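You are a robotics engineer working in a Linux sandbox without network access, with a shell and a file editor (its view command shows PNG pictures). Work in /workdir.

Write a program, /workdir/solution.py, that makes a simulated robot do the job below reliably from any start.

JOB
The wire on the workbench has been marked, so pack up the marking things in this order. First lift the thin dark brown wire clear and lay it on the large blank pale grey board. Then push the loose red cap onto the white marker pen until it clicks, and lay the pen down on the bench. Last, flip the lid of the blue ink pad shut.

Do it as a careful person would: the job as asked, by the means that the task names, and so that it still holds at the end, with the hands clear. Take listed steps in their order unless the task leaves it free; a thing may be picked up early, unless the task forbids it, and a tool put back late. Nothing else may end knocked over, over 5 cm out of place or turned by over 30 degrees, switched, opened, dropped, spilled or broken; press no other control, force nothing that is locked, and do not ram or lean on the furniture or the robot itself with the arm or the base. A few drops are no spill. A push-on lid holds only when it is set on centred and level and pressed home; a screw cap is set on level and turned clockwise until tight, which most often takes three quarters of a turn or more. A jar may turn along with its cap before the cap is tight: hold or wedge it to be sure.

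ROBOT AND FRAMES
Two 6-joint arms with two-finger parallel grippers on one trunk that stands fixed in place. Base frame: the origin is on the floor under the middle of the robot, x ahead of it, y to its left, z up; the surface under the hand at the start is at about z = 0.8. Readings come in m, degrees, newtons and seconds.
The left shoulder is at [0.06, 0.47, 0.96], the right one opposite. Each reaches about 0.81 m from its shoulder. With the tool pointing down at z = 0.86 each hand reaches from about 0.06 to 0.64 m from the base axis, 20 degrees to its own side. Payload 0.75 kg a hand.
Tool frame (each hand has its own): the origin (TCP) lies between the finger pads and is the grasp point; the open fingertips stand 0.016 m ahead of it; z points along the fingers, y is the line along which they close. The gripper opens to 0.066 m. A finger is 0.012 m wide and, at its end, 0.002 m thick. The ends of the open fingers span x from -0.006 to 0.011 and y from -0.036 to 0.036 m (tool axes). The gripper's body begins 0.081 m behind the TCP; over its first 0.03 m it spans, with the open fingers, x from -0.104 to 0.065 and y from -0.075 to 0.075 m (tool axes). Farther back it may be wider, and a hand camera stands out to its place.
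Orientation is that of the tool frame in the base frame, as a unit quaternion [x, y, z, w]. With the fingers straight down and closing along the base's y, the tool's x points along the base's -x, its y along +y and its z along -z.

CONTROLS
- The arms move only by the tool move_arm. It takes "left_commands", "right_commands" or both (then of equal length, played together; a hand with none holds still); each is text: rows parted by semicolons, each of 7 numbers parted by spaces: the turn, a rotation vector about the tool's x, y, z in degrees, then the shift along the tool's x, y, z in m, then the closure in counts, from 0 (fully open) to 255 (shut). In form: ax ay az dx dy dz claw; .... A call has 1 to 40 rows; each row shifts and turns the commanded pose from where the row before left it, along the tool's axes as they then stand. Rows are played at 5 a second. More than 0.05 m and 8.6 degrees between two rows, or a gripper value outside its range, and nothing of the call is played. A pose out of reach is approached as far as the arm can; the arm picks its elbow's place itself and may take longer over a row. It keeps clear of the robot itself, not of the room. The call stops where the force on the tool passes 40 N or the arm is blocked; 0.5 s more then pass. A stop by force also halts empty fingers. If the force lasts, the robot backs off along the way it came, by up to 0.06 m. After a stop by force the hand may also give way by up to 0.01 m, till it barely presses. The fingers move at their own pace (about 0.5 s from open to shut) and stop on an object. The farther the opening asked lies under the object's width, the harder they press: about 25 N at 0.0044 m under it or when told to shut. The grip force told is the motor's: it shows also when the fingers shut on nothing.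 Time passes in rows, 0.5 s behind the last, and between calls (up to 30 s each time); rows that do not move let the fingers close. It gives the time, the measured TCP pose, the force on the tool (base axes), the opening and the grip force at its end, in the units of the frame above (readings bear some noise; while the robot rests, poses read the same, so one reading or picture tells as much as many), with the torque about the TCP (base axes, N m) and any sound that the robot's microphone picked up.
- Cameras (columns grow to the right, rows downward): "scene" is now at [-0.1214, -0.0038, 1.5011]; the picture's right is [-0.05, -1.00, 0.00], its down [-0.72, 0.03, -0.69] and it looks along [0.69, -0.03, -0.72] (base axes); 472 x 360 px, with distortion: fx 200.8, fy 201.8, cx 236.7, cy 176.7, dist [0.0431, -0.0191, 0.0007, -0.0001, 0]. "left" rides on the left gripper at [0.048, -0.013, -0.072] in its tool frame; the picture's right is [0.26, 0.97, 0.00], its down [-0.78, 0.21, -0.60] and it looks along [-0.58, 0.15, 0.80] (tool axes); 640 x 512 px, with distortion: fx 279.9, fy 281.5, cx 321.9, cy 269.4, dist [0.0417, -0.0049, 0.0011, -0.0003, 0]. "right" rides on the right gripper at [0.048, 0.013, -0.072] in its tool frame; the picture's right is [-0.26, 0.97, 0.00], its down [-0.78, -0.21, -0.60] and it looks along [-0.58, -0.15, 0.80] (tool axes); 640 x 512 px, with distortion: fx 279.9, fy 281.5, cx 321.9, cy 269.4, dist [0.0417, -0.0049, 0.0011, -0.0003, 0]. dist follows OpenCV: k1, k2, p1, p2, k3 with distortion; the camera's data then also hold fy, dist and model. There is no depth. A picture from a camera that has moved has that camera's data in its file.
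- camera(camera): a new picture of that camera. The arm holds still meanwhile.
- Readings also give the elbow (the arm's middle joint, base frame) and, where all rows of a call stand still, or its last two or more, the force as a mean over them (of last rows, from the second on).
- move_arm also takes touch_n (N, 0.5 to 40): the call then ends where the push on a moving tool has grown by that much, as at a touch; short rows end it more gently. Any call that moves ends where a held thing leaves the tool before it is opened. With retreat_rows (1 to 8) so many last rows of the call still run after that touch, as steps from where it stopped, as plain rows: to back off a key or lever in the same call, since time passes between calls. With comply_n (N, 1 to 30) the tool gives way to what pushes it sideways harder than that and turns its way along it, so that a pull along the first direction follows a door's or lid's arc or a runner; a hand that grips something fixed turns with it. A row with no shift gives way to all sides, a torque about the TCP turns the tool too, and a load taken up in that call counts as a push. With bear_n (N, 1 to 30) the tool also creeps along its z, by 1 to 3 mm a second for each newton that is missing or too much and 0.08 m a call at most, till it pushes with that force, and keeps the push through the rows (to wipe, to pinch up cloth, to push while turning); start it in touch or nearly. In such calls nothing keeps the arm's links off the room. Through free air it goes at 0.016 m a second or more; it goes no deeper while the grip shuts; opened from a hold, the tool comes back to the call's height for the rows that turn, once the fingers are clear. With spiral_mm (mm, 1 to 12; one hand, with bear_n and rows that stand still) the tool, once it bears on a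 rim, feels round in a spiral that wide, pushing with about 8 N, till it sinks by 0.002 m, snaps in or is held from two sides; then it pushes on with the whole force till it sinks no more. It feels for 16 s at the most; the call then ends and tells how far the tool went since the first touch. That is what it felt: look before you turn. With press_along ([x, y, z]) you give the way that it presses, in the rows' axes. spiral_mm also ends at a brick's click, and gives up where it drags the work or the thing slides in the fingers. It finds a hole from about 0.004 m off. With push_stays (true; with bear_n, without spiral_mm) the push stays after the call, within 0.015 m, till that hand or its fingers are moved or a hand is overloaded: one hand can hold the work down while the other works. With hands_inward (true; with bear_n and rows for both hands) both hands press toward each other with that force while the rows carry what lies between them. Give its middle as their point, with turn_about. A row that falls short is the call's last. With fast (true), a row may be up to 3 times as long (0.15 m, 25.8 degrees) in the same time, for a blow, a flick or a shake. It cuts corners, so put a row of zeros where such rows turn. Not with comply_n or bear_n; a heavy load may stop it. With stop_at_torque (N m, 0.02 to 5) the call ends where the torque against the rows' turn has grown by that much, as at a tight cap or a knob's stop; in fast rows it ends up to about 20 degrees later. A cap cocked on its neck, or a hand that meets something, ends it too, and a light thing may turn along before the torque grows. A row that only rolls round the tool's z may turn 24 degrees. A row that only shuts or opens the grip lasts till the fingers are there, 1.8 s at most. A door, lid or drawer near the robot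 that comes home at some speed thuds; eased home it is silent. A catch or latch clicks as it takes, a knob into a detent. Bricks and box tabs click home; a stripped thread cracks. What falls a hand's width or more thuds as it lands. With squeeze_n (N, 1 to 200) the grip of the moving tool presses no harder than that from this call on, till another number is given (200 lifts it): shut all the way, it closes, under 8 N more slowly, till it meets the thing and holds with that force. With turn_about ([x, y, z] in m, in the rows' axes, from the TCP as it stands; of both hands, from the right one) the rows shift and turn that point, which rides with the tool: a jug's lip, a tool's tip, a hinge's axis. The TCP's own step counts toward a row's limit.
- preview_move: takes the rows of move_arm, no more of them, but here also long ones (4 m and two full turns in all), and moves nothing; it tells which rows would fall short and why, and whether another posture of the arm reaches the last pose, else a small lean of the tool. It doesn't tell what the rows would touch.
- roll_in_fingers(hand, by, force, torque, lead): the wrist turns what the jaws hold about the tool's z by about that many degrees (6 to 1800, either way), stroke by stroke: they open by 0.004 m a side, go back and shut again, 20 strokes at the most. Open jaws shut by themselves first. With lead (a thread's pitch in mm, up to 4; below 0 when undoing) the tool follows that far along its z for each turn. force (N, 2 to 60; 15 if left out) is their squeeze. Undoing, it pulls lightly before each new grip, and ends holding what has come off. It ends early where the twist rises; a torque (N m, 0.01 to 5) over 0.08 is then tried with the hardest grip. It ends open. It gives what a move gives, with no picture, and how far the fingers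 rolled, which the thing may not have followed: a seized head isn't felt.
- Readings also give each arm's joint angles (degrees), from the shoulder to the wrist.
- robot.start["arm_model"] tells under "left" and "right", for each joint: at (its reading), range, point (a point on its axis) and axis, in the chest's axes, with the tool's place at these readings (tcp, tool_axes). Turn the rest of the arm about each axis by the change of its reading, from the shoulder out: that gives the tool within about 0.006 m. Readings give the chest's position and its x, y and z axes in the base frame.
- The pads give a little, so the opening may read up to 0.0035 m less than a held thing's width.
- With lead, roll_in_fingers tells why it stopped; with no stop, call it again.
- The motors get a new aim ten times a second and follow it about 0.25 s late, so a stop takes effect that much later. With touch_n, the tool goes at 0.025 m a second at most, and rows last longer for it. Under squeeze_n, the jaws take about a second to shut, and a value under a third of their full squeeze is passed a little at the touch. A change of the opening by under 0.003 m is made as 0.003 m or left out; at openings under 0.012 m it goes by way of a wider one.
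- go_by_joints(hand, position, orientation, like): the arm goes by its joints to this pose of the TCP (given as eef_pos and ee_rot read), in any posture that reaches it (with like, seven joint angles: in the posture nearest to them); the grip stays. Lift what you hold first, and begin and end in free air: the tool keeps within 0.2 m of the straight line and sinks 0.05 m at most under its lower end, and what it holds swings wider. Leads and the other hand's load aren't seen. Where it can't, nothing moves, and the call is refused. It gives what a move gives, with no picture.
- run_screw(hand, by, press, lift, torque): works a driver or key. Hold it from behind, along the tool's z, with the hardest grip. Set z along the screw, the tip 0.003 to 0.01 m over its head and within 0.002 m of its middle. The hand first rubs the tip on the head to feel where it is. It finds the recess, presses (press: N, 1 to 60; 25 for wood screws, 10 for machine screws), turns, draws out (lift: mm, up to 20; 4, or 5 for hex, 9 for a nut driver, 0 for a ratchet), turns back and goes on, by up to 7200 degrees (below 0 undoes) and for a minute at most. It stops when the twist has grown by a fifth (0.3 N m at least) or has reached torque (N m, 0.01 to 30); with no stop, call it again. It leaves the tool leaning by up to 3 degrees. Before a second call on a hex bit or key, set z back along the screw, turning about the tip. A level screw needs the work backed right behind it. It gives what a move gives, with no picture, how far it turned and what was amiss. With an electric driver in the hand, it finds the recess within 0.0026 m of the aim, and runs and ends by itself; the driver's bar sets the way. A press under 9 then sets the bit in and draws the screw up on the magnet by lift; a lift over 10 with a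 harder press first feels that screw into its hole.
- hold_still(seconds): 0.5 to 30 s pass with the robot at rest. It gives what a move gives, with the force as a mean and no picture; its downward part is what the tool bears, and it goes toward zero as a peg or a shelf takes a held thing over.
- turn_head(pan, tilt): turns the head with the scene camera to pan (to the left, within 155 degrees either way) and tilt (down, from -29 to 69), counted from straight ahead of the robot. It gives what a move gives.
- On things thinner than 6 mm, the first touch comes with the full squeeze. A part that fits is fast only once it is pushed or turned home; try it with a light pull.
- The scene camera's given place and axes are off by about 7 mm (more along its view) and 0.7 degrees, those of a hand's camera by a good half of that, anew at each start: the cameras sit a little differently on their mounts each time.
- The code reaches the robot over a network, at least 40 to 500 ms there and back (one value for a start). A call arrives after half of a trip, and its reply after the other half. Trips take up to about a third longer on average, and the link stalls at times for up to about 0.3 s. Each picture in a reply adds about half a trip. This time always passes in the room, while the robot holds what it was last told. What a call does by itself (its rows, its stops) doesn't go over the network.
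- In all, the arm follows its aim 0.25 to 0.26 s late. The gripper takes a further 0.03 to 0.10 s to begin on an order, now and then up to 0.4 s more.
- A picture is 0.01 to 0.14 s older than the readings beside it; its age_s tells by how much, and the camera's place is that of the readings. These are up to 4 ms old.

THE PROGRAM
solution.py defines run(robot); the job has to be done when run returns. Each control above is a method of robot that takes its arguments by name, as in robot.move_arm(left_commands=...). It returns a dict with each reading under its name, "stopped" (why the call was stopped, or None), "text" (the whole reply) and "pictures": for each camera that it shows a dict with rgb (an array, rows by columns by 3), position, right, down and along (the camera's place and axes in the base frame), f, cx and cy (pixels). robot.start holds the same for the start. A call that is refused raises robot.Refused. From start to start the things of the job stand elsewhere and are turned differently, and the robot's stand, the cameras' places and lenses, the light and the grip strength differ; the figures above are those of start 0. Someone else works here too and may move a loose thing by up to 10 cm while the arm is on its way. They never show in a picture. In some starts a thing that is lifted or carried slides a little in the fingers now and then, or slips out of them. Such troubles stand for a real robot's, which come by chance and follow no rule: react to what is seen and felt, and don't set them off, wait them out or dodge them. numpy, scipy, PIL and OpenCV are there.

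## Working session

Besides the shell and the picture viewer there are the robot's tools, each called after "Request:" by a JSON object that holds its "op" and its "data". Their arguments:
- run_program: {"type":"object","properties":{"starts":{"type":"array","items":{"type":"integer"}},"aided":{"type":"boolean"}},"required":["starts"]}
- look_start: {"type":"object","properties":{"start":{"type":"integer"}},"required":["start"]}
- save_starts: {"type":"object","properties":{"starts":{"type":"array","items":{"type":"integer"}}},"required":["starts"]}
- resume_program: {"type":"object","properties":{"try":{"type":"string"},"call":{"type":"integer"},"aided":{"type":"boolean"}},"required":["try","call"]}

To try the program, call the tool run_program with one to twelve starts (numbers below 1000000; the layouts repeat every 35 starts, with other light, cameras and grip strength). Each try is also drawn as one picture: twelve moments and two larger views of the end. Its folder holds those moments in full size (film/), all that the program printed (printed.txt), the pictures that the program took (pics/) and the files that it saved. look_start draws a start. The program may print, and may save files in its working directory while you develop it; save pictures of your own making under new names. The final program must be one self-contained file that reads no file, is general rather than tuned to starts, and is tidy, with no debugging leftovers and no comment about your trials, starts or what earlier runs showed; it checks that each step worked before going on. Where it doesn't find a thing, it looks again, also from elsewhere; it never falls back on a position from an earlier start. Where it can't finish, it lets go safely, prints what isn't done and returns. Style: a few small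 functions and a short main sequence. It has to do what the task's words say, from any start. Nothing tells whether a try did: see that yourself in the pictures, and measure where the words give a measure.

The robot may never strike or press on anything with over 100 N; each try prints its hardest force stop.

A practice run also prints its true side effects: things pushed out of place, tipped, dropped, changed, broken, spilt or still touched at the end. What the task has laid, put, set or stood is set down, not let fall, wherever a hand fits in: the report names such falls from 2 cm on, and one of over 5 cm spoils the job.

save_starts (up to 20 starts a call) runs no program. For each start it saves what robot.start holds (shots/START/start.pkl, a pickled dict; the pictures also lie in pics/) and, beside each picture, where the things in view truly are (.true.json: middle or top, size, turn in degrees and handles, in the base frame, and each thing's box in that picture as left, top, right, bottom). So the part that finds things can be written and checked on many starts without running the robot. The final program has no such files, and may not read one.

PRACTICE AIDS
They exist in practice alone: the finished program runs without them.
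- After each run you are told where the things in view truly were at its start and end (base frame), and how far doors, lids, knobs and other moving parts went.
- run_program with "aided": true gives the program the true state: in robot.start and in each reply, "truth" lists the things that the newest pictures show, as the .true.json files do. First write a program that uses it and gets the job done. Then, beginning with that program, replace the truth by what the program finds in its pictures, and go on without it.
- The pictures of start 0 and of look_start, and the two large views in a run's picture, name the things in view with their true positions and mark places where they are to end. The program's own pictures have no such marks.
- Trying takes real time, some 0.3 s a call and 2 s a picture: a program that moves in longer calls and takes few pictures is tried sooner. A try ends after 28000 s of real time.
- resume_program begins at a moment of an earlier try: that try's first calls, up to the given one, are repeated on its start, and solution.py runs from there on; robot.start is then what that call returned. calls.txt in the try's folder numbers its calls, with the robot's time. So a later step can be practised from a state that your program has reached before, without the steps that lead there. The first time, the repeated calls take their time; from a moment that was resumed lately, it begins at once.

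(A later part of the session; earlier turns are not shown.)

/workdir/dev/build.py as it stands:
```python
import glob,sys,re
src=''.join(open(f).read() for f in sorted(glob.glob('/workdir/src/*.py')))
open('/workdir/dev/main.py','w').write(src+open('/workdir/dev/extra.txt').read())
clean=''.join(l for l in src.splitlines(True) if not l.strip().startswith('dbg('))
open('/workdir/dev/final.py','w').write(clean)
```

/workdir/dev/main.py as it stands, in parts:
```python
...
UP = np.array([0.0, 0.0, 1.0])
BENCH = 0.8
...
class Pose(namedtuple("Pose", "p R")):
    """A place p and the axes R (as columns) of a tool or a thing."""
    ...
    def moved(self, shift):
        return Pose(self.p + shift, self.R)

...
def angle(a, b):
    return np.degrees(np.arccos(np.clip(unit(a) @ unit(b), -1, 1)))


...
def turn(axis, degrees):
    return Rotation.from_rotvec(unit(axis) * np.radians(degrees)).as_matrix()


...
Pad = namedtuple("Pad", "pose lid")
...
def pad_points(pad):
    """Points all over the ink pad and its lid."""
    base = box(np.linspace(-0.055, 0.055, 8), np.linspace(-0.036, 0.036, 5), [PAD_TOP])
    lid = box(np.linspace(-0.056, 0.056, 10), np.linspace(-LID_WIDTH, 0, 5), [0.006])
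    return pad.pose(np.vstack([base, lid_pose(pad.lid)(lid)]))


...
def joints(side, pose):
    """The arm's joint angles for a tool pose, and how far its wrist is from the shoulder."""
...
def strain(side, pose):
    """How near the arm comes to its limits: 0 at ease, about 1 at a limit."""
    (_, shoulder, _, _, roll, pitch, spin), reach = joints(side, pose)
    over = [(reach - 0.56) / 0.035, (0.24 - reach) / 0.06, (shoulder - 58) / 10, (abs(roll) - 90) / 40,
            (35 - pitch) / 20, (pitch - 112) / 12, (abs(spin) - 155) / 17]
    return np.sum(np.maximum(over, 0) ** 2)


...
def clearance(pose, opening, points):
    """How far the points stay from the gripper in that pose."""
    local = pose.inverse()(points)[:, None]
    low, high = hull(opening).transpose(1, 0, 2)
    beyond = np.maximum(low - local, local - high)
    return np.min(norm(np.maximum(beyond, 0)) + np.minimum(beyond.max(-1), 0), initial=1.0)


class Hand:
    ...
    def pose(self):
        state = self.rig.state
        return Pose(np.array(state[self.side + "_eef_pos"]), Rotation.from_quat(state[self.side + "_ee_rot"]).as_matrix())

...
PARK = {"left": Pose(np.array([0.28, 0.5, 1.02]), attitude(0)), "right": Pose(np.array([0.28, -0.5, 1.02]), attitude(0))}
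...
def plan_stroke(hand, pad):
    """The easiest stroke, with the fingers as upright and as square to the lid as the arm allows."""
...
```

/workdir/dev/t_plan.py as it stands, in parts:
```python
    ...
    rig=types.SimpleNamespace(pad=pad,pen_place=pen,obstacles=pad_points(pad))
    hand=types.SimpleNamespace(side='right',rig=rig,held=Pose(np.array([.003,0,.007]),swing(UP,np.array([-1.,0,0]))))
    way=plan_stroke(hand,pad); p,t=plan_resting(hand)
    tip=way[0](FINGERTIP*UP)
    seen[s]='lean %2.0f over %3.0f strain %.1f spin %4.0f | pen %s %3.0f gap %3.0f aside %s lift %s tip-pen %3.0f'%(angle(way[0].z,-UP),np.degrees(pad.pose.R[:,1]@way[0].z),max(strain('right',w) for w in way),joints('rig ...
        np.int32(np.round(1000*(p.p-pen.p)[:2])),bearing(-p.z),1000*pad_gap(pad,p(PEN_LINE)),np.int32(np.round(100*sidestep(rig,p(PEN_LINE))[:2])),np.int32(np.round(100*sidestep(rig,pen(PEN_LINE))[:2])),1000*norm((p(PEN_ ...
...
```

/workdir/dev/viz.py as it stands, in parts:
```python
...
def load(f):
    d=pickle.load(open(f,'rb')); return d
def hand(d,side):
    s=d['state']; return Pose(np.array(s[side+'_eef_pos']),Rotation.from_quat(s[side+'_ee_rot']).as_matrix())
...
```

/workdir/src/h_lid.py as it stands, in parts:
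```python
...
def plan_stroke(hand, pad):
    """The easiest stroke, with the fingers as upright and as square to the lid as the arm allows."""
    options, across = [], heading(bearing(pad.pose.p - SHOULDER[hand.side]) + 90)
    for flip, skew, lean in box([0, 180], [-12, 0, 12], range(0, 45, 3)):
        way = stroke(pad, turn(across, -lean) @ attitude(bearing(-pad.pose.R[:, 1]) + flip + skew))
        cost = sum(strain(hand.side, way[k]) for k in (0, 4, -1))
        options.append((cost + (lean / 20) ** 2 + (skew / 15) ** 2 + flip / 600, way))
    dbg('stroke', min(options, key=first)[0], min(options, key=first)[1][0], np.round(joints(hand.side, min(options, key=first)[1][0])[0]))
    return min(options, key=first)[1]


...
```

```bash
cd /workdir; cat src/b_vision.py src/c_find.py
```

```text
# ---------------------------------------------------------------- pictures

def ramp(x, low, high):
    return np.clip((x - low) / (high - low), 0, 1)


def blueness(tone):
    return tone[..., 2] - tone[..., 0]


def redness(tone):
    return tone[..., 0] - tone[..., 1] - np.maximum(tone[..., 1] - tone[..., 2], 0)


def is_red(tone):
    return ramp(redness(tone), 0.15, 0.45)


def is_pink(tone):
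    return ramp(redness(tone), 0.08, 0.25)


def is_white(tone):
    return ramp(blueness(tone), 0.02, 0.12) * ramp(tone.mean(-1), -1.4, -0.9)


def is_pale(tone):
    return ramp(blueness(tone), -0.35, -0.15) * ramp(tone.mean(-1), -1.5, -1.1)


def is_dark(tone):
    return ramp(-tone.max(-1), 0.45, 0.8)


def is_black(tone):
    return ramp(-tone.max(-1), 0.9, 1.4)


def is_blue(tone):
    least = np.interp(tone[..., 2], [-1.4, -0.7, -0.2, 0.0], [0.32, 0.17, 0.17, 0.35])
    return ramp(tone[..., 2] - tone[..., :2].max(-1) - least, -0.06, 0.06) * (tone[..., 0] < -0.3)


def is_felt(tone):
    return is_blue(tone) * ramp(-tone[..., 2], 0.35, 0.5) * ramp(tone[..., 0] - tone[..., 1], -0.22, -0.14)


# A thing is a list of convex parts, each with a test of its colour.
PEN_RADIUS, PEN_SHOULDER, PEN_NIB = 0.00905, 0.0338, 0.061
PEN = [(lathe((-0.061, 0.008), (-0.06, PEN_RADIUS), (PEN_SHOULDER, PEN_RADIUS)), is_white),
       (lathe((PEN_SHOULDER, 0.00585), (0.0494, 0.00585), (0.0533, 0.0032)), is_white),
       (lathe((0.0533, 0.00195), (0.059, 0.00195), (0.06, 0.0017), (0.0607, 0.001)), is_pink)]
HELD_PEN = [(part, is_pale if colour is is_white else colour) for part, colour in PEN]
CAP_RADIUS, CAP_HALF = 0.009, 0.02
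CAP = [(lathe((-CAP_HALF, CAP_RADIUS), (CAP_HALF - 0.001, CAP_RADIUS), (CAP_HALF, 0.008)), is_red),
       (lathe((-CAP_HALF, 0.0064)), is_black)]
SEATED = Pose((PEN_SHOULDER + CAP_HALF) * UP, np.eye(3))
CAPPED_PEN = [PEN[0], (SEATED(CAP[0][0]), is_red)]
TIPS = [(np.vstack([box([-0.0025, 0.008], [side * 0.033, side * 0.035], [FINGERTIP]),
                    box([-0.004, 0.012], [side * 0.033, side * 0.0475], [-0.008])]), is_dark) for side in (-1, 1)]
BOARD_HALF = np.array([0.17, 0.132])
WIRE_RADIUS, WIRE_LENGTH = 0.003, 0.28
HINGE, LID_WIDTH, LID_OPEN, PAD_TOP = np.array([0.0, 0.036, 0.008]), 0.074, 110, 0.016
LID = box([-0.056, 0.056], [-LID_WIDTH, 0.001], [0, PAD_TOP - HINGE[2]])


def lid_pose(degrees):
    return Pose(HINGE, turn([-1, 0, 0], degrees))


def ink_pad(degrees):
    return [(box([-0.055, 0.055], [-0.036, 0.036], [0, 0.012]), is_blue), (lid_pose(degrees)(LID), is_blue)]


CELL = 0.002
GRID = np.stack(np.meshgrid(np.arange(0.16, 0.88, CELL), np.arange(-0.58, 0.6, CELL), [0.0], indexing="ij"), -1)[:, :, 0]


class View:
    """A picture with its camera. Its tones are log colours relative to the bench's colour."""

    def __init__(self, picture):
        axes = np.column_stack([picture["right"], picture["down"], picture["along"]])
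        self.pose = Pose(np.array(picture["position"]), Rotation.from_matrix(axes).as_matrix())
        self.lens = np.array([[picture["f"], 0, picture["cx"]],
                              [0, picture.get("fy", picture["f"]), picture["cy"]], [0, 0, 1]])
        self.dist = np.array(picture.get("dist", np.zeros(5)), float)
        self.rgb = cv2.GaussianBlur(picture["rgb"].astype(np.float32), (0, 0), 0.6)
        self.bench = self.bench_colour()
        self.tone = self.tones(self.rgb)
        self.gripper = self.tone.max(-1) < -1.1
        self.hidden = np.zeros(self.rgb.shape[:2], np.uint8)

    def bench_colour(self):
        height, width = self.rgb.shape[:2]
        pixels = box(range(0, width, 8), range(0, height, 8), [0])[:, :2]
        spots = self.at_height(pixels, BENCH)
        on_bench = (abs(spots[:, 0] - 0.56) < 0.3) & (abs(spots[:, 1]) < 0.45)
        colours = self.sample(self.rgb, pixels[None])[0][on_bench | (on_bench.sum() < 50)]
        colours = colours[colours.sum(1) >= 0.7 * np.percentile(colours.sum(1), 95)]
        warmth = (colours[:, 0] + 8) / (colours[:, 2] + 8)
        return np.median(colours[warmth >= np.percentile(warmth, 90) - 0.1], axis=0)

    def tones(self, rgb):
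        return np.log((rgb + 8) / (self.bench + 8))

    def pixels(self, points):
        local = self.pose.inverse()(points)
        flat = local[..., :2] / np.maximum(local[..., 2:], 1e-4)
        r2 = np.minimum(norm(flat)[..., None] ** 2, 3.0)
        k1, k2, p1, p2, k3 = self.dist
        flat = flat * (1 + r2 * (k1 + r2 * (k2 + r2 * k3)) + 2 * (flat @ [[p2], [p1]]).clip(-0.1, 0.1)) + r2 * [p2, p1]
        return (flat * self.lens.diagonal()[:2] + self.lens[:2, 2]).clip(-2e4, 2e4)

    def rays(self, pixels):
        flat = cv2.undistortPoints(np.reshape(pixels, (-1, 1, 2)).astype(float), self.lens, self.dist)
        return (np.c_[flat[:, 0], np.ones(len(flat))] @ self.pose.R.T).reshape(np.shape(pixels)[:-1] + (3,))

    def at_height(self, pixels, z):
        rays = self.rays(pixels)
        return self.pose.p + rays * (z - self.pose.p[2]) / np.minimum(rays[..., 2:], -0.01)

    def shows(self, pixels):
        return self.sample(1 - self.hidden, pixels) > 0

    @staticmethod
    def sample(image, pixels):
        return cv2.remap(image, pixels.astype(np.float32), None, cv2.INTER_LINEAR)

    def tone_at(self, points):
        return self.sample(self.tone, self.pixels(points)[None])[0]

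    def plan(self, z):
        """The tones as seen from straight above, on the GRID at height z."""
        return self.tones(self.sample(self.rgb, self.pixels(GRID + z * UP)))

    def silhouette(self, thing, pose):
        mask = np.zeros(self.rgb.shape[:2], np.uint8)
        for part, _ in thing:
            hull = cv2.convexHull(np.int32(8 * self.pixels(pose(part))))
            cv2.fillConvexPoly(mask, hull, 1, shift=3)
        return mask


def outline(view, part, pose):
    """Points on the part's outline in the view, with their outward directions in the picture."""
    corners = pose(part)
    hull = cv2.convexHull(np.float32(view.pixels(corners)), returnPoints=False)[:, 0]
    ring = view.pixels(corners[hull])
    sides = np.roll(ring, -1, 0) - ring
    lengths = norm(sides) + 1e-9
    run = np.r_[0, np.cumsum(lengths)]
    at = np.linspace(0, run[-1], int(np.clip(run[-1] / 2.5, 30, 300)), endpoint=False)
    side = np.searchsorted(run, at, side="right") - 1
    share = ((at - run[side]) / lengths[side])[:, None]
    points = corners[hull][side] * (1 - share) + corners[np.roll(hull, -1)][side] * share
    return points, unit(sides[side][:, ::-1] * [1, -1])


def edge_likeness(view, inside, outside, colour):
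    """How well the colours on the two sides of an edge suit a part of that colour."""
    shared = 0.7 if colour in (is_white, is_pale) else 0.95
    return colour(view.tones(inside)) * (1 - shared * colour(view.tones(outside)))


def find_edges(view, pixels, outward, colour, reach):
    """For each outline pixel: how far outward the thing's edge shows, and how clearly."""
    steps = np.arange(-reach - 2, reach + 2.1, 0.5)
    lines = pixels[:, None] + steps[:, None] * outward[:, None]
    along = outward[:, None, ::-1] * [1, -1]
    rgb = sum(view.sample(view.rgb, lines + k * along) for k in (-1, 0, 1)) / 3
    jump = rgb[:, 6:-2] - rgb[:, 2:-6]
    jump = norm(jump - 0.6 * jump.mean(-1, keepdims=True))
    peak = jump >= ndimage.maximum_filter1d(jump, 5, axis=1)
    clear = peak * np.tanh(jump / 15) * edge_likeness(view, rgb[:, :-8], rgb[:, 8:], colour)
    best = np.argmax(clear * np.exp(-(steps[4:-4] / reach) ** 2), axis=1).clip(1, jump.shape[1] - 2)
    rows = np.arange(len(best))
    before, top, after = (jump[rows, best + k] for k in (-1, 0, 1))
    fine = (0.25 * (after - before) / np.maximum(2 * top - before - after, 1e-3)).clip(-0.25, 0.25)
    return steps[4:-4][best] + fine, clear[rows, best]


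def outlines(view, thing, pose):
    """For each part: its colour, and the points of its outline that other parts don't cover, with their directions."""
    layers = [(norm(pose(part.mean(0)) - view.pose.p), colour, view.silhouette([(part, colour)], pose))
              for part, colour in thing]
    for (part, colour), (distance, _, _) in zip(thing, layers):
        points, outward = outline(view, part, pose)
        beside = (view.pixels(points) + 2 * outward)[None]
        covers = [view.sample(mask, beside)[0] for far, shade, mask in layers if far < distance or shade is colour]
        free = ~np.any(covers, axis=0)
        if free.any():
            yield colour, points[free], outward[free]


def evidence(view, thing, pose, shifts, reach):
    """For each shift of the thing: how much of its parts' outlines then lies within reach pixels of a fitting edge."""
    total = np.zeros(len(shifts))
    for colour, points, outward in outlines(view, thing, pose):
        some = np.linspace(0, len(points) - 1, 24).astype(int)
        sides = [view.pixels(points[some] + shifts[:, None]) + k * outward[some] for k in (-reach, reach)]
        inside, outside = (view.sample(view.rgb, side) for side in sides)
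        clear = np.tanh(norm(outside - inside) / 40) * edge_likeness(view, inside, outside, colour)
        total += (clear * view.shows(sides[0]) * view.shows(sides[1])).mean(1)
    return total


def edge_equations(view, thing, pose, reach):
    """Rows of: an outline point, its pixel shift per metre moved, the edge's offset there and its clarity."""
    found = [np.zeros((0, 8))]
    for colour, points, outward in outlines(view, thing, pose):
        pixels = view.pixels(points)
        slopes = [((view.pixels(points + 1e-5 * d) - pixels) * outward).sum(1) / 1e-5 for d in np.eye(3)]
        rows = np.column_stack([points, *slopes, *find_edges(view, pixels, outward, colour, reach)])
        found.append(rows[view.shows(np.array([pixels - 3 * outward, pixels + 3 * outward])).all(0)])
    return np.vstack(found)


def fit(seen, frame, slack, reaches=(10, 8, 6, 4, 3, 3, 2, 2)):
    """The motion that lays a thing's outline on the edges in a view, and the share of the outline found.

    seen lists the view, the thing and its pose. A second such entry is moved the opposite way.
    slack is the doubt, in m and degrees, along and round the axes of the frame.
    """
    weight = np.r_[np.ones(3) / slack[0], np.ones(3) / np.radians(slack[1])] ** 2
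    total, motion = np.zeros(6), IDENTITY
    for reach in reaches:
        found = [edge_equations(view, thing, move * pose, reach) * [1, 1, 1, sign, sign, sign, 1, 1]
                 for (view, thing, pose), move, sign in zip(seen, (motion, motion.inverse()), (1, -1))]
        rows = np.vstack(found)
        points, slopes, offsets, clarity = frame.inverse()(rows[:, :3]), rows[:, 3:6] @ frame.R, rows[:, 6], rows[:, 7]
        slopes, step = np.c_[slopes, np.cross(points, slopes)], np.zeros(6)
        for scale in np.geomspace(reach, max(0.15 * reach, 1.0), 6):
            trust = 0.3 * clarity / (1 + ((offsets - slopes @ step) / scale) ** 2) ** 2
            step = np.linalg.solve(slopes.T * trust @ slopes + np.diag(weight),
                                   slopes.T * trust @ offsets - weight * total)
        total += step
        motion = frame * Pose(total[:3], Rotation.from_rotvec(total[3:]).as_matrix()) * frame.inverse()
    return motion, [np.sum((abs(rows[:, 6]) < 1) & (rows[:, 7] > 0.15)) / max(len(rows), 20) for rows in found]


# ---------------------------------------------------------------- finding the things

def disc(diameter):
    return cv2.getStructuringElement(cv2.MORPH_ELLIPSE, (int(diameter / CELL) | 1,) * 2)


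def bar_mean(image, degrees, length, width, aside=0.0):
    """Mean of a plan over a bar round each cell."""
    cells = int(np.hypot(length, width + 2 * abs(aside)) / CELL / 2) + 1
    offsets = (np.moveaxis(np.mgrid[-cells:cells + 1, -cells:cells + 1], 0, -1)) * CELL
    inside = ((abs(offsets @ heading(degrees)[:2]) <= length / 2)
              & (abs(offsets @ heading(degrees + 90)[:2] - aside) <= width / 2))
    return cv2.filter2D(np.float32(image), -1, np.float32(inside / inside.sum()), borderType=cv2.BORDER_CONSTANT)


def best_bar(score, degrees):
    """Score, place and heading of the best cell, given a function from heading to a plan of scores."""
    peaks = [(scores.max(), scores.argmax(), d) for d in degrees for scores in [score(d)]]
    value, cell, d = max(peaks)
    return value, GRID.reshape(-1, 3)[cell], d


def find_board(view):
    tone = view.plan(BENCH)
    blue = blueness(tone)
    vote = np.clip(blue - 0.05, -0.05, 0.1) * (tone.mean(-1) > -0.65) * (blue < 0.38)
    rim = np.maximum(vote, 0)
    value, place, degrees = best_bar(
        lambda d: bar_mean(vote + rim, d, *2 * BOARD_HALF) - 1.4 * bar_mean(rim, d, *2 * BOARD_HALF + 0.055),
        range(0, 180, 4))
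    return Pose(place + (BENCH + 0.003) * UP, turn(UP, degrees)) if value > 0.012 else None


def thin_lines(view):
    """Plans of how much darker than their light ground the thin lines are, and of where bench or board is bare."""
    tone = view.plan(BENCH + WIRE_RADIUS)
    light = tone.mean(-1)
    ground = cv2.morphologyEx(light, cv2.MORPH_CLOSE, disc(0.022))
    clutter = np.uint8((ground < -0.85) | (is_blue(tone) > 0.9) | (abs(GRID[..., 1]) > 0.53))
    clutter = cv2.dilate(cv2.morphologyEx(clutter, cv2.MORPH_OPEN, disc(0.01)), disc(0.018))
    return (ground - light) * (clutter == 0), (light > -0.4) & (abs(blueness(tone) - 0.1) < 0.27)


def spread(points):
    """The points' standard deviations along their main axes, and the first of those axes."""
    _, sizes, axes = np.linalg.svd(points - points.mean(0), full_matrices=False)
    return sizes / np.sqrt(len(points)), axes[0]


def thinned(points):
    """One point for each few millimetres."""
    _, cell = np.unique(np.round(points / 0.006), axis=0, return_inverse=True)
    return np.array([points[cell.ravel() == k].mean(0) for k in range(cell.max() + 1)])


def pieces(ridge, least):
    """The connected lines that are at least that dark, each as a mask."""
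    crests = (ridge > least) & (ridge > 0.7 * cv2.dilate(ridge, disc(0.014)))
    labels, count = ndimage.label(cv2.dilate(np.uint8(crests), disc(0.01)), np.ones((3, 3)))
    return [crests & (labels == k) for k in np.nonzero(np.bincount(labels[crests]) > 15)[0]]


def margin(board, points):
    """How far each point keeps inside the board's edges."""
    return np.min(BOARD_HALF - abs(board.inverse()(points)[:, :2]), axis=1)


def find_wire(view, board=None):
    """Points along the longest, darkest thin line that is bent, has bare ground beside it and touches the given board."""
    ridge, bare = thin_lines(view)
    options = [(0.035, None)]
    for least in 0.08, 0.14, 0.25, 0.4:
        for cells in pieces(ridge, least):
            darkness = np.median(ridge[cells])
            points = thinned(GRID[cells & (ridge > 0.45 * darkness)] + (BENCH + WIRE_RADIUS) * UP)
            span, away = norm(np.ptp(points, axis=0)), cv2.distanceTransform(np.uint8(~cells), cv2.DIST_L2, 3) * CELL
            thin = 0.11 < span < WIRE_LENGTH and len(points) < 600 * span and least > 0.25 * min(darkness, 1)
            if thin and (board is None or margin(board, points).max() > 0.03):
                alone = ramp(bare[(away > 0.008) & (away < 0.02)].mean(), 0.6, 0.85)
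                options.append((span * min(darkness, 0.5) ** 0.5 * ramp(spread(points)[0][1], 0.005, 0.013) * alone, points))
                dbg('wire?', least, points.mean(0), span, darkness, len(points), alone, options[-1][0])
    return max(options, key=first)[1]


def track_wire(view, wire):
    """The wire's points moved a little, onto the parts of it that the view shows, and any new parts."""
    ridge, _ = thin_lines(view)
    lines = cv2.GaussianBlur(np.float32(ramp(ridge, 0.25, 0.6)), (0, 0), 0.003 / CELL)
    shifts = box(*[np.arange(-0.04, 0.041, CELL)] * 2, [0])[:, None]
    options = []
    for degrees in range(-12, 13, 3):
        places = (wire - wire.mean(0)) @ turn(UP, degrees).T + wire.mean(0) + shifts
        scores = view.sample(lines, (places - GRID[0, 0])[..., 1::-1] / CELL).mean(1)
        options.append((scores.max(), places[scores.argmax()]))
    score, moved = max(options, key=first)
    dbg('track', score, moved.mean(0) - wire.mean(0))
    if score < 0.2:
        return None
    for cells in pieces(ridge, 0.5):
        points = thinned(GRID[cells] + (BENCH + WIRE_RADIUS) * UP)
        gaps = norm(points[:, None] - moved).min(1)
        if np.sum(gaps < 0.004) > 5:
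            moved = np.vstack([moved, points[gaps > 0.012]])
    return moved


def find_pen(view, thing, toward):
    """The lying pen. Unless the view shows its tip well, it is taken to point roughly toward that way."""
    tone = view.plan(BENCH + PEN_RADIUS)
    light = tone.mean(-1) > -0.8
    blue = np.clip(blueness(tone), 0, 0.15)
    white = blue * light * (blueness(tone) < 0.36) * (abs(GRID[..., 1]) < 0.5)
    busy = np.where(light, blue, 0.15)
    value, place, degrees = best_bar(
        lambda d: bar_mean(white, d, 0.09, 0.013) - np.maximum(*(bar_mean(busy, d, 0.09, 0.008, a) for a in (-0.02, 0.02))),
        range(0, 180, 6))
    if value < 0.035:
        return None
    axis = heading(degrees) * np.copysign(1, heading(degrees) @ toward)
    ends = [Pose(place + (BENCH + PEN_RADIUS) * UP, swing(UP, way)) for way in (axis, -axis)]
    if not is_close(view, ends[0]):
        return ends[0].moved(0.012 * axis)
    (score, pen), (other_score, other) = (
        best_fit(view, thing, [end.moved(s * end.z) for s in (-0.005, 0.015, 0.035)], slack=(0.015, 4.0)) for end in ends)
    dbg('find_pen', score, other_score)
    if max(score, other_score) < 0.5:
        return None
    tip_shows = view.shows(view.pixels(other([[PEN_NIB * UP]]))).all()
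    return other if tip_shows and other_score > score + 0.1 else pen


def is_capped(view, pen):
    """Whether there is red, wider than the nib, at either end of the lying pen."""
    line = pen(box([0], [0], np.linspace(-0.1, 0.1, 41)))
    across = unit(np.cross(pen.z, view.pose.p - pen.p))
    return np.min([is_red(view.tone_at(line + k * across)) for k in (-0.004, 0.004)], axis=0).max() > 0.5


def blob(view, colour, z, least, most):
    """The largest patch of that colour over the bench with an area (square metres) in that range."""
    seam = int(0.006 * view.lens[0, 0] / max(view.pose.p[2] - BENCH, 0.2)) | 1
    mask = cv2.morphologyEx(np.uint8(colour(view.tone) > 0.5), cv2.MORPH_CLOSE, np.ones((seam + 2,) * 2))
    _, labels, stats, middles = cv2.connectedComponentsWithStats(mask)
    spots = view.at_height(middles, z)
    areas = stats[:, 4] * (view.pose.inverse()(spots)[:, 2] / view.lens[0, 0]) ** 2
    good = (areas > least) & (areas < most) & (abs(spots[:, 0] - 0.53) < 0.33) & (abs(spots[:, 1]) < 0.52)
    good[0] = False
    return ndimage.binary_fill_holes(labels == np.argmax(areas * good)) if good.any() else None


def centroid(mask):
    return np.argwhere(mask).mean(0)[::-1]


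def match(view, mask, thing, pose):
    """Slide the thing level till its silhouette lies on the mask. Gives the overlap and the pose."""
    middle = view.at_height(centroid(mask), pose.p[2])
    unseen = view.gripper & ~mask
    pose = Pose(middle, pose.R)
    for _ in range(3):
        shape = (view.silhouette(thing, pose) > 0) & ~unseen
        if not shape.any():
            return 0.0, pose
        overlap = (shape & mask).sum() / (shape | mask).sum()
        pose = pose.moved(middle - view.at_height(centroid(shape), pose.p[2]))
    return overlap, pose


def best_fit(view, thing, guesses, slack):
    """Score and pose for the guess that fits best, by its outline and by the colours of its parts."""
    def tried(guess):
        motion, (share,) = fit([(view, thing, guess)], guess, slack)
        pose = motion * guess
        tones = view.tone_at(pose([part.mean(0) for part, _ in thing]))
        return share + 0.1 * sum(colour(tone) for (_, colour), tone in zip(thing, tones)), pose

    return max(map(tried, guesses), key=first)


def is_close(view, pose):
    return norm(view.pose.p - pose.p) < 0.35


def find_cap(view):
    """The cap, standing or lying. Its mouth is taken to face away unless it is seen."""
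    mask = blob(view, is_red, BENCH + 0.015, 1.5e-4, 2.5e-3)
    if mask is None:
        return None
    standing = match(view, mask, CAP, Pose((BENCH + CAP_HALF) * UP, np.eye(3)))[1]
    if not is_close(view, standing):
        return standing
    toward = bearing(view.pose.p - standing.p)
    lying = max((match(view, mask, CAP, Pose((BENCH + CAP_RADIUS) * UP, swing(UP, heading(toward + d))))
                 for d in range(-90, 90, 12)), key=first)[1]
    score, cap = best_fit(view, CAP, [standing, lying], slack=(0.02, 4.0))
    if not stands(cap) and is_black(view.tone_at(cap([CAP_HALF * UP]))[0]) > 0.5:
        cap = Pose(cap.p, swing(UP, -cap.z))
    dbg('find_cap', score, cap, '@marker cap')
    return cap if score > 0.4 else None


def stands(cap):
    return abs(cap.z[2]) > 0.7


Pad = namedtuple("Pad", "pose lid")


def pad_patch(view):
    """The ink pad's mask, if it is seen, and the share of it that is bare felt."""
    mask = blob(view, is_blue, BENCH + 0.02, 1.5e-3, 0.025)
    return mask, 1.0 if mask is None else is_felt(view.tone[mask]).mean()


def find_pad(view, before, lids=None):
    """The ink pad, and which of these angles its lid stands at if it may have moved. In doubt it faces as before."""
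    mask, felt = pad_patch(view)
    if mask is None:
        return None

    def tried(degrees, lid):
        overlap, pose = match(view, mask, ink_pad(lid), Pose(BENCH * UP, turn(UP, degrees)))
        turned = before is not None and angle(before.pose.R[:, 0], pose.R[:, 0]) > 35
        return overlap - 0.08 * turned - felt * (lid == 0), Pad(pose, lid)

    lids = lids or [before.lid if before else LID_OPEN]
    _, pad = max((tried(degrees, lid) for degrees in range(0, 360, 10) for lid in lids), key=first)
    score, pad = max((tried(bearing(pad.pose.R[:, 0]) + d, pad.lid) for d in range(-6, 7, 2)), key=first)
    dbg('find_pad', score, felt, pad.pose, bearing(pad.pose.R[:, 0]), pad.lid, '@ink pad', '@ink pad lid')
    return pad if score > 0.5 else None


def pad_points(pad):
    """Points all over the ink pad and its lid."""
    base = box(np.linspace(-0.055, 0.055, 8), np.linspace(-0.036, 0.036, 5), [PAD_TOP])
    lid = box(np.linspace(-0.056, 0.056, 10), np.linspace(-LID_WIDTH, 0, 5), [0.006])
    return pad.pose(np.vstack([base, lid_pose(pad.lid)(lid)]))


def pad_gap(pad, points):
    """How far the points keep from the ink pad with its open lid, as seen from above. Below 0 they overlap."""
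    if pad is None:
        return 1.0
    beyond = abs(pad.pose.inverse()(points)[:, :2] - [0, 0.017]) - [0.056, 0.053]
    return np.min(norm(np.maximum(beyond, 0)) + np.minimum(beyond.max(-1), 0))
```

```bash
cd /workdir; python3 - <<'E'
import re
s=open('src/h_lid.py').read()
s=s.replace('''        cost = sum(strain(hand.side, way[k]) for k in (0, 4, -1))
''','''        cost = sum(strain(hand.side, way[k]) for k in (0, 4, -1)) + angle(hand.pose.R[:, 1], way[0].R[:, 1]) / 1000
''')
open('src/h_lid.py','w').write(s)
s=open('dev/t_plan.py').read()
s=s.replace("hand=types.SimpleNamespace(side='right',rig=rig,","hand=types.SimpleNamespace(side='right',rig=rig,pose=PARK['right'],")
s=s.replace("seen[s]='lean","seen[s]='pad %s reach %.3f J %s '%(pad.pose.p[:2].round(2),joints('right',way[0])[1],np.int32(joints('right',way[0])[0]))+'lean")
open('dev/t_plan.py','w').write(s)
E
python3 dev/build.py; cd dev; python3 t_plan.py 2>&1 | grep -v '^stroke' | cut -c1-110
```

```text
0 pad [ 0.43 -0.27] reach 0.491 J [ 40  33   0  82   0  63 131] lean  0 over   0 strain 0.0 spin  132 | pen [2
1 pad [ 0.55 -0.26] reach 0.576 J [ 30  53   0  47  -3  57 154] lean 21 over  17 strain 0.2 spin  154 | pen [2
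2 pad [ 0.56 -0.11] reach 0.516 J [45 38  0 74 -3 51 67] lean 15 over  -8 strain 0.2 spin   68 | pen [25  0]  
3 pad [ 0.6  -0.36] reach 0.578 J [ 22  53   0  46  -3  61 139] lean 18 over  11 strain 0.3 spin  139 | pen [2
4 pad [ 0.58 -0.4 ] reach 0.486 J [20 32  0 84  0 62 73] lean  0 over   0 strain 0.0 spin   73 | pen [25  0]  
5 pad [ 0.59 -0.28] reach 0.444 J [23 25  0 97  0 51 15] lean  6 over  -6 strain 0.0 spin   15 | pen [25  0]  
6 pad [ 0.48 -0.29] reach 0.384 J [ 11  16   0 112   0  51 -49] lean  0 over   0 strain 0.0 spin  -50 | pen [2
7 pad [ 0.6  -0.26] reach 0.517 J [32 38  0 74 -1 61 72] lean  6 over  -3 strain 0.1 spin   72 | pen [25  0]  
8 pad [ 0.57 -0.38] reach 0.416 J [ 13  21   0 104   0  54  15] lean  0 over   0 strain 0.0 spin   16 | pen [2
9 pad [ 0.49 -0.23] reach 0.381 J [ 31  15   0 113   0  50  11] lean  0 over   0 strain 0.0 spin   12 | pen [2
10 pad [ 0.5  -0.12] reach 0.454 J [43 27  0 94  0 55 26] lean  3 over  -3 strain 0.0 spin   26 | pen [ 5 -5] 
11 pad [ 0.57 -0.27] reach 0.557 J [33 46  0 57  0 75 97] lean  0 over   0 strain 0.0 spin   97 | pen [25  0] 
12 pad [ 0.53 -0.23] reach 0.579 J [ 34  54   0  45  -2  62 153] lean 18 over  14 strain 0.3 spin  153 | pen [
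13 pad [ 0.58 -0.31] reach 0.582 J [   8   55    0   43    3   59 -152] lean 21 over  16 strain 0.4 spin -152 
14 pad [ 0.52 -0.34] reach 0.573 J [12 51  0 49  0 70 12] lean  9 over   9 strain 0.1 spin   12 | pen [25  0] 
15 pad [ 0.44 -0.1 ] reach 0.460 J [53 28  0 92  0 59 53] lean  0 over   0 strain 0.0 spin   54 | pen [-5  0] 
16 pad [ 0.4 -0.3] reach 0.281 J [ 20   0   0 136   0  43 -18] lean  0 over   0 strain 0.0 spin  -18 | pen [25
17 pad [ 0.56 -0.32] reach 0.475 J [28 30  0 88  0 61 68] lean  0 over   0 strain 0.0 spin   68 | pen [25  0] 
18 pad [ 0.58 -0.35] reach 0.577 J [ 22  53   0  46  -2  64 145] lean 15 over  11 strain 0.2 spin  145 | pen [
19 pad [ 0.46 -0.25] reach 0.561 J [26 48  0 55  0 70  5] lean  6 over   6 strain 0.0 spin    6 | pen [25  0] 
20 pad [ 0.46 -0.21] reach 0.420 J [ 20  21   0 103   0  54 -63] lean  0 over   0 strain 0.0 spin  -64 | pen [
21 pad [ 0.52 -0.26] reach 0.405 J [ 27  19   0 107   0  53  14] lean  0 over   0 strain 0.0 spin   15 | pen [
22 pad [ 0.62 -0.32] reach 0.486 J [24 32  0 84 -1 56 54] lean  6 over  -4 strain 0.0 spin   54 | pen [25  0] 
23 pad [ 0.39 -0.25] reach 0.308 J [ 23   4   0 130   0  45 -34] lean  0 over   0 strain 0.0 spin  -34 | pen [
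24 pad [ 0.57 -0.33] reach 0.588 J [ 19  57   0  39  -1  61 -14] lean 21 over  19 strain 0.6 spin  -15 | pen [
25 pad [ 0.44 -0.15] reach 0.571 J [  34   51    0   50    1   66 -160] lean 12 over  11 strain 0.2 spin -160 
26 pad [ 0.42 -0.25] reach 0.331 J [ 41   7   0 125   0  46  35] lean  0 over   0 strain 0.0 spin   35 | pen [
27 pad [ 0.45 -0.23] reach 0.405 J [ 17  19   0 107   0  53 -64] lean  0 over   0 strain 0.0 spin  -64 | pen [
28 pad [ 0.51 -0.22] reach 0.526 J [ 16  40   0  70   0  69 -96] lean  0 over   0 strain 0.0 spin  -97 | pen [
29 pad [ 0.55 -0.36] reach 0.397 J [ 18  18   0 109   0  52  23] lean  0 over   0 strain 0.0 spin   24 | pen [
30 pad [ 0.58 -0.35] reach 0.484 J [  1  32   0  85   0  62 -67] lean  0 over   0 strain 0.0 spin  -68 | pen [
31 pad [ 0.52 -0.17] reach 0.546 J [45 44  0 62  0 72 93] lean  0 over   0 strain 0.0 spin   93 | pen [25  0] 
32 pad [ 0.42 -0.35] reach 0.338 J [  0   9   0 123   0  47 -75] lean  0 over   0 strain 0.0 spin  -75 | pen [
33 pad [ 0.58 -0.28] reach 0.587 J [  11   57    0   40    3   61 -145] lean 21 over  15 strain 0.6 spin -146 
34 pad [ 0.45 -0.3 ] reach 0.497 J [ 36  34   0  81   0  64 126] lean  0 over   0 strain 0.0 spin  126 | pen [
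```

```bash
cd /workdir; ls runs | tail -5; d=$(ls -d runs/031_*269* 2>/dev/null || ls -d runs/031*/*269*); echo $d; ls $d; grep -n -A45 '^stroke' $d/printed.txt | tail -70 | cut -c1-230
```

```text
031_start269
031_start270
031_start271
031_start272
031_start276
runs/031_start269
001_right_calibrate.pkl
002_left_calibrate.pkl
003_scene_overview.pkl
004_scene_overview.pkl
005_left_home_in.pkl
006_left_home_in.pkl
007_scene_move_wire.pkl
008_scene_overview.pkl
009_scene_overview.pkl
010_left_home_in.pkl
011_left_home_in.pkl
012_scene_overview.pkl
013_right_home_in.pkl
014_right_home_in.pkl
015_left_feel.pkl
016_right_feel.pkl
017_left_sight.pkl
018_right_sight.pkl
019_left_sight.pkl
020_right_sight.pkl
021_left_sight.pkl
022_right_sight.pkl
023_left_sight.pkl
024_right_sight.pkl
025_scene_overview.pkl
026_right_feel.pkl
027_right_lay_pen.pkl
028_scene_overview.pkl
029_right_home_in.pkl
030_right_home_in.pkl
031_right_shut_lid.pkl
calls.txt
film
film.png
log.txt
pics
printed.txt
solution.py
```

```bash
cd /workdir; d=runs/031_start269; tail -62 $d/log.txt | cut -c1-260; cat $d/printed.txt | tail -5; tail -32 $d/calls.txt | cut -c1-200
```

```text
      >> stops so far: 1, the hardest at 40 N
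#137 t187.3 attempt/shut_lid/go  R [ 0.6892 -0.2512  0.8393] F[-21.  -8.  -1.] o0.0000 g0 STOP stopped in row 2 (right hand): the force on the tool passed its limit at 40 N (the readings are from after the stop); the commanded pose is now the measured one
      >> stops so far: 2, the hardest at 40 N
      >> stopped in row 2 (right hand): the force on the tool passed its limit at 40 N (the readings are from after the stop); the commanded pose is now the measured one
    * tip [-0. 99. 17.] [-2. -1. -3.]
#138 t188.4 attempt/shut_lid/go  R [ 0.6809 -0.2551  0.8241] F[36. 12. -4.] o0.0000 g0 
      >> stops so far: 2, the hardest at 40 N
#139 t189.7 attempt/shut_lid/go  R [ 0.6814 -0.2558  0.84  ] F[20.  8. -6.] o0.0000 g0 
      >> stops so far: 2, the hardest at 40 N
    * tip [-1. 90. 17.] [-2. -0. -3.]
#140 t190.8 attempt/shut_lid/go  R [ 0.6741 -0.2604  0.8477] F[33. 11. -3.] o0.0000 g0 
      >> stops so far: 2, the hardest at 40 N
    * tip [-1. 82. 25.] [0. 1. 3.]
#141 t192.0 attempt/shut_lid/go  R [ 0.6626 -0.2691  0.8524] F[30. 12. -3.] o0.0000 g0 
      >> stops so far: 2, the hardest at 40 N
    * tip [ 1. 67. 30.] [ 1. -0.  1.]
#142 t193.3 attempt/shut_lid/go  R [ 0.6504 -0.2763  0.8603] F[29. 10. -2.] o0.0000 g0 
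      >> stops so far: 2, the hardest at 40 N
    * tip [ 0. 53. 38.] [1. 0. 1.]
#143 t194.6 attempt/shut_lid/go  R [ 0.6381 -0.2828  0.8675] F[26.  8. -2.] o0.0000 g0 
      >> stops so far: 2, the hardest at 40 N
    * tip [-1. 39. 45.] [0. 1. 1.]
#144 t195.8 attempt/shut_lid/go  R [ 0.6241 -0.292   0.8744] F[25.  8. -3.] o0.0000 g0 
      >> stops so far: 2, the hardest at 40 N
    * tip [-0. 22. 52.] [-1. -0.  1.]
#145 t197.2 attempt/shut_lid/go  R [ 0.6127 -0.3009  0.8791] F[24.  8. -2.] o0.0000 g0 
      >> stops so far: 2, the hardest at 40 N
    * tip [ 1.  8. 56.] [ 1. -1.  0.]
#146 t198.5 attempt/shut_lid/go  R [ 0.5983 -0.3081  0.8817] F[22.  7. -3.] o0.0000 g0 
      >> stops so far: 2, the hardest at 40 N
    * tip [-0. -8. 59.] [0. 0. 1.]
#147 t199.8 attempt/shut_lid/go  R [ 0.5832 -0.3175  0.874 ] F[21.  6. -3.] o0.0000 g0 
      >> stops so far: 2, the hardest at 40 N
    * tip [ -0. -26.  51.] [-0.  0.  1.]
#148 t201.1 attempt/shut_lid/go  R [ 0.575 -0.324  0.86 ] F[21.  6. -4.] o0.0000 g0 
      >> stops so far: 2, the hardest at 40 N
    * tip [  1. -36.  37.] [ 0. -1. -1.]
#149 t202.3 attempt/shut_lid/go  R [ 0.5677 -0.328   0.8481] F[17.  6. -4.] o0.0000 g0 
      >> stops so far: 2, the hardest at 40 N
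    * tip [  0. -45.  25.] [ 1. -0.  3.]
#150 t204.2 shut_lid/touch_down/press  R [ 0.5709 -0.3277  0.8477] F[6. 2. 6.] o0.0000 g0 
      >> stops so far: 2, the hardest at 40 N
#151 t206.1 shut_lid/touch_down/press  R [ 0.5729 -0.3272  0.8356] F[3. 2. 9.] o0.0000 g0 
      >> heard: thud
      >> stops so far: 2, the hardest at 40 N
#152 t208.0 shut_lid/touch_down/press  R [ 0.5735 -0.3272  0.8351] F[ 2.  1. 10.] o0.0000 g0 
      >> stops so far: 2, the hardest at 40 N
#153 t209.8 shut_lid/touch_down/press  R [ 0.5746 -0.3267  0.8353] F[ 2.  1. 14.] o0.0000 g0 
      >> stops so far: 2, the hardest at 40 N
#154 t210.7 shut_lid/touch_down/go  R [ 0.5747 -0.3268  0.8353] F[ 2.  1. 11.] o0.0000 g0 
      >> stops so far: 2, the hardest at 40 N
#155 t212.8 attempt/shut_lid/go  R [ 0.5651 -0.3293  0.8357] F[-3. -2. -8.] o0.0000 g0 
      >> stops so far: 2, the hardest at 40 N
#156 t214.5 attempt/shut_lid/go  R [ 0.5631 -0.3293  0.9519] F[-2. -1. -9.] o0.0000 g0 
      >> stops so far: 2, the hardest at 40 N
#157 t216.0 attempt/shut_lid/grip  R [ 0.5632 -0.3292  0.9536] F[ 4.  0. -7.] o0.0661 g0 
      >> stops so far: 2, the hardest at 40 N
#158 PIC 31 right attempt/shut_lid/look
    * find_pad 0.6959 0.0017 [p[ 0.5516 -0.3276  0.8   ] z[0. 0. 1.]] -92.0000 0 {} {}
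    * lid height 0.0210 0.0017
#159 t219.0 withdraw/park/travel  R [ 0.2834 -0.5001  1.0158] F[13. -2.  3.] o0.0661 g0 
      >> stops so far: 2, the hardest at 40 N
128 175.1 s camera
129 177.1 s move_arm
130 177.9 s move_arm
131 178.1 s camera
132 180.2 s move_arm
133 182.1 s move_arm
134 183.9 s move_arm
135 185.1 s move_arm
136 186.2 s move_arm
137 187.3 s move_arm
138 188.4 s move_arm
139 189.7 s move_arm
140 190.8 s move_arm
141 192.0 s move_arm
142 193.3 s move_arm
143 194.6 s move_arm
144 195.8 s move_arm
145 197.2 s move_arm
146 198.5 s move_arm
147 199.8 s move_arm
148 201.1 s move_arm
149 202.3 s move_arm
150 204.2 s move_arm
151 206.1 s move_arm
152 208.0 s move_arm
153 209.8 s move_arm
154 210.7 s move_arm
155 212.8 s move_arm
156 214.5 s move_arm
157 216.0 s move_arm
158 216.1 s camera
159 219.0 s go_by_joints
```

```bash
cd /workdir/dev; cat > t_clear.py <<'E'
import json,glob,numpy as np,time,types
from main import *
seen={}
for f in sorted(glob.glob('/workdir/shots/*/pics/*scene.true.json')):
    s=int(f.split('/')[3])%35
    T={t['name']:t for t in [v for v in json.load(open(f)).values() if isinstance(v,list) and v and isinstance(v[0],dict)][0]}
    if s in seen or 'ink pad' not in T or 'marker pen' not in T: continue
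    pad=Pad(Pose(np.array(T['ink pad']['centre'])*[1,1,0]+BENCH*UP,turn(UP,T['ink pad']['yaw'])),110)
    hand=types.SimpleNamespace(side='right',pose=PARK['right'])
    way=plan_stroke(hand,pad)
    pts=pad_points(pad)
    cl=[clearance(way[0].moved(h*UP),0,pts) for h in (0,0.01,0.02,0.04)]
    seen[s]='reach %.3f lean %2.0f over %3.0f spin %4.0f clear %s'%(joints('right',way[0])[1],angle(way[0].z,-UP),np.degrees(pad.pose.R[:,1]@way[0].z),joints('right',way[0])[0][6],np.int32(1000*np.array(cl)))
for s in sorted(seen): print(s,seen[s])
E
python3 t_clear.py | grep -v '^stroke'; cd ..; grep -i 'lid' runs/031_start269/printed.txt | head; ls runs/031_start269/film
```

```text
0 reach 0.491 lean  0 over   0 spin  132 clear [26 31 38 40]
1 reach 0.576 lean 21 over  17 spin  154 clear [16 25 28 39]
2 reach 0.516 lean 15 over  -8 spin   68 clear [26 28 33 35]
3 reach 0.578 lean 18 over  11 spin  139 clear [20 26 28 40]
4 reach 0.486 lean  0 over   0 spin   73 clear [26 31 38 40]
5 reach 0.444 lean  6 over  -6 spin   15 clear [28 32 36 37]
6 reach 0.384 lean  0 over   0 spin  -50 clear [26 31 38 40]
7 reach 0.517 lean  6 over  -3 spin   72 clear [26 30 36 38]
8 reach 0.416 lean  0 over   0 spin   16 clear [26 31 38 40]
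9 reach 0.381 lean  0 over   0 spin   12 clear [26 31 38 40]
10 reach 0.454 lean  3 over  -3 spin   26 clear [27 32 37 39]
11 reach 0.557 lean  0 over   0 spin   97 clear [26 31 38 40]
12 reach 0.579 lean 18 over  14 spin  153 clear [20 25 28 41]
13 reach 0.582 lean 21 over  16 spin -152 clear [15 25 28 38]
14 reach 0.573 lean  9 over   9 spin   12 clear [20 23 29 36]
15 reach 0.460 lean  0 over   0 spin   54 clear [26 31 38 40]
16 reach 0.281 lean  0 over   0 spin  -18 clear [26 31 38 40]
17 reach 0.475 lean  0 over   0 spin   68 clear [26 31 38 40]
18 reach 0.577 lean 15 over  11 spin  145 clear [24 26 29 42]
19 reach 0.561 lean  6 over   6 spin    6 clear [20 24 31 35]
20 reach 0.420 lean  0 over   0 spin  -64 clear [26 31 38 40]
21 reach 0.405 lean  0 over   0 spin   15 clear [26 31 38 40]
22 reach 0.486 lean  6 over  -4 spin   54 clear [27 31 36 38]
23 reach 0.308 lean  0 over   0 spin  -34 clear [26 31 38 40]
24 reach 0.588 lean 21 over  19 spin  -15 clear [17 20 23 36]
25 reach 0.571 lean 12 over  11 spin -160 clear [24 26 31 45]
26 reach 0.331 lean  0 over   0 spin   35 clear [26 31 38 40]
27 reach 0.405 lean  0 over   0 spin  -64 clear [26 31 38 40]
28 reach 0.526 lean  0 over   0 spin  -97 clear [26 31 38 40]
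29 reach 0.397 lean  0 over   0 spin   24 clear [26 31 38 40]
30 reach 0.484 lean  0 over   0 spin  -68 clear [26 31 38 40]
31 reach 0.546 lean  0 over   0 spin   93 clear [26 31 38 40]
32 reach 0.338 lean  0 over   0 spin  -75 clear [26 31 38 40]
33 reach 0.587 lean 21 over  15 spin -146 clear [16 25 28 38]
34 reach 0.497 lean  0 over   0 spin  126 clear [26 31 38 40]
00_0s.png
01_11s.png
02_25s.png
03_47s.png
04_60s.png
05_75s.png
06_93s.png
07_114s.png
08_137s.png
09_169s.png
10_192s.png
11_219s.png
```

```bash
cd /workdir; cat dev/build.py; python3 dev/build.py; wc dev/final.py; awk 'length>120{print FILENAME":"FNR": "length}' dev/final.py | wc -l; awk 'length>120{print FNR": "$0}' dev/final.py; python3 -m pyflakes dev/final.py 2>&1 | head; python3 - <<'E'
import ast,re,collections
s=open('/workdir/dev/final.py').read()
t=ast.parse(s)
names=collections.Counter(n.id for n in ast.walk(t) if isinstance(n,ast.Name) and isinstance(n.ctx,ast.Load))
attrs=collections.Counter(n.attr for n in ast.walk(t) if isinstance(n,ast.Attribute) and isinstance(n.ctx,ast.Load))
for n in ast.walk(t):
    if isinstance(n,(ast.FunctionDef,ast.ClassDef)) and not names[n.name] and not attrs[n.name]: print('unused def',n.name)
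    if isinstance(n,ast.Name) and isinstance(n.ctx,ast.Store) and not names[n.id] and n.id!='_': print('unused',n.id,n.lineno)
    if isinstance(n,ast.Attribute) and isinstance(n.ctx,ast.Store) and not attrs[n.attr]: print('unused attr',n.attr)
    if isinstance(n,ast.FunctionDef):
        loads={m.id for m in ast.walk(n) if isinstance(m,ast.Name) and isinstance(m.ctx,ast.Load)}
        for m in ast.walk(n):
            if isinstance(m,ast.Name) and isinstance(m.ctx,ast.Store) and m.id not in loads and m.id!='_': print('local unused',n.name,m.id)
        for a in n.args.args:
            if a.arg not in loads and a.arg!='self': print('arg unused',n.name,a.arg)
    if isinstance(n,(ast.Import,ast.ImportFrom)):
        for a in n.names:
            if not names[a.asname or a.name]: print('import unused',a.name)
print(sorted([(n.end_lineno-n.lineno+1,n.name) for n in ast.walk(t) if isinstance(n,ast.FunctionDef)])[-10:], sum(isinstance(n,ast.FunctionDef) for n in ast.walk(t)))
E
```

```text
import glob,sys,re
src=''.join(open(f).read() for f in sorted(glob.glob('/workdir/src/*.py')))
open('/workdir/dev/main.py','w').write(src+open('/workdir/dev/extra.txt').read())
clean=''.join(l for l in src.splitlines(True) if not l.strip().startswith('dbg('))
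open('/workdir/dev/final.py','w').write(clean)
 1366  7347 58350 dev/final.py
10
183: GRID = np.stack(np.meshgrid(np.arange(0.16, 0.88, CELL), np.arange(-0.58, 0.6, CELL), [0.0], indexing="ij"), -1)[:, :, 0]
417:     """Points along the longest, darkest thin line that is bent, has bare ground beside it and touches the given board."""
428:                 options.append((span * min(darkness, 0.5) ** 0.5 * ramp(spread(points)[0][1], 0.005, 0.013) * alone, points))
461:         lambda d: bar_mean(white, d, 0.09, 0.013) - np.maximum(*(bar_mean(busy, d, 0.09, 0.008, a) for a in (-0.02, 0.02))),
470:         best_fit(view, thing, [end.moved(s * end.z) for s in (-0.005, 0.015, 0.035)], slack=(0.015, 4.0)) for end in ends)
652:         return Pose(np.array(state[self.side + "_eef_pos"]), Rotation.from_quat(state[self.side + "_ee_rot"]).as_matrix())
765: PARK = {"left": Pose(np.array([0.28, 0.5, 1.02]), attitude(0)), "right": Pose(np.array([0.28, -0.5, 1.02]), attitude(0))}
896:     """Carry what the hand holds to where the tool is to stand, coming down that far aside, set it down and draw back."""
1092:         motion, shares = fit([(views[0], HELD_PEN, skew * pen), (views[1], CAP, cap)], skew * pen.moved(PEN_NIB * pen.z),
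1241:             cost = 4 * cramp(pad_gap(hand.rig.pad, pen(PEN_LINE)), 0.04) + cramp(clearance(tool, 0.04, obstacles), 0.015)
python3.13: No module named pyflakes
import unused least_squares
local unused pieces count
local unused plan_meeting cost
unused def __call__
unused def __mul__
local unused spot from_afar
[(19, 'line_up'), (19, 'plan_meeting'), (19, 'track_wire'), (20, 'bring_together'), (21, 'fit'), (22, 'find_pen'), (22, 'sight'), (23, 'shut_lid'), (24, 'home_in'), (24, 'take_cap')] 151
```

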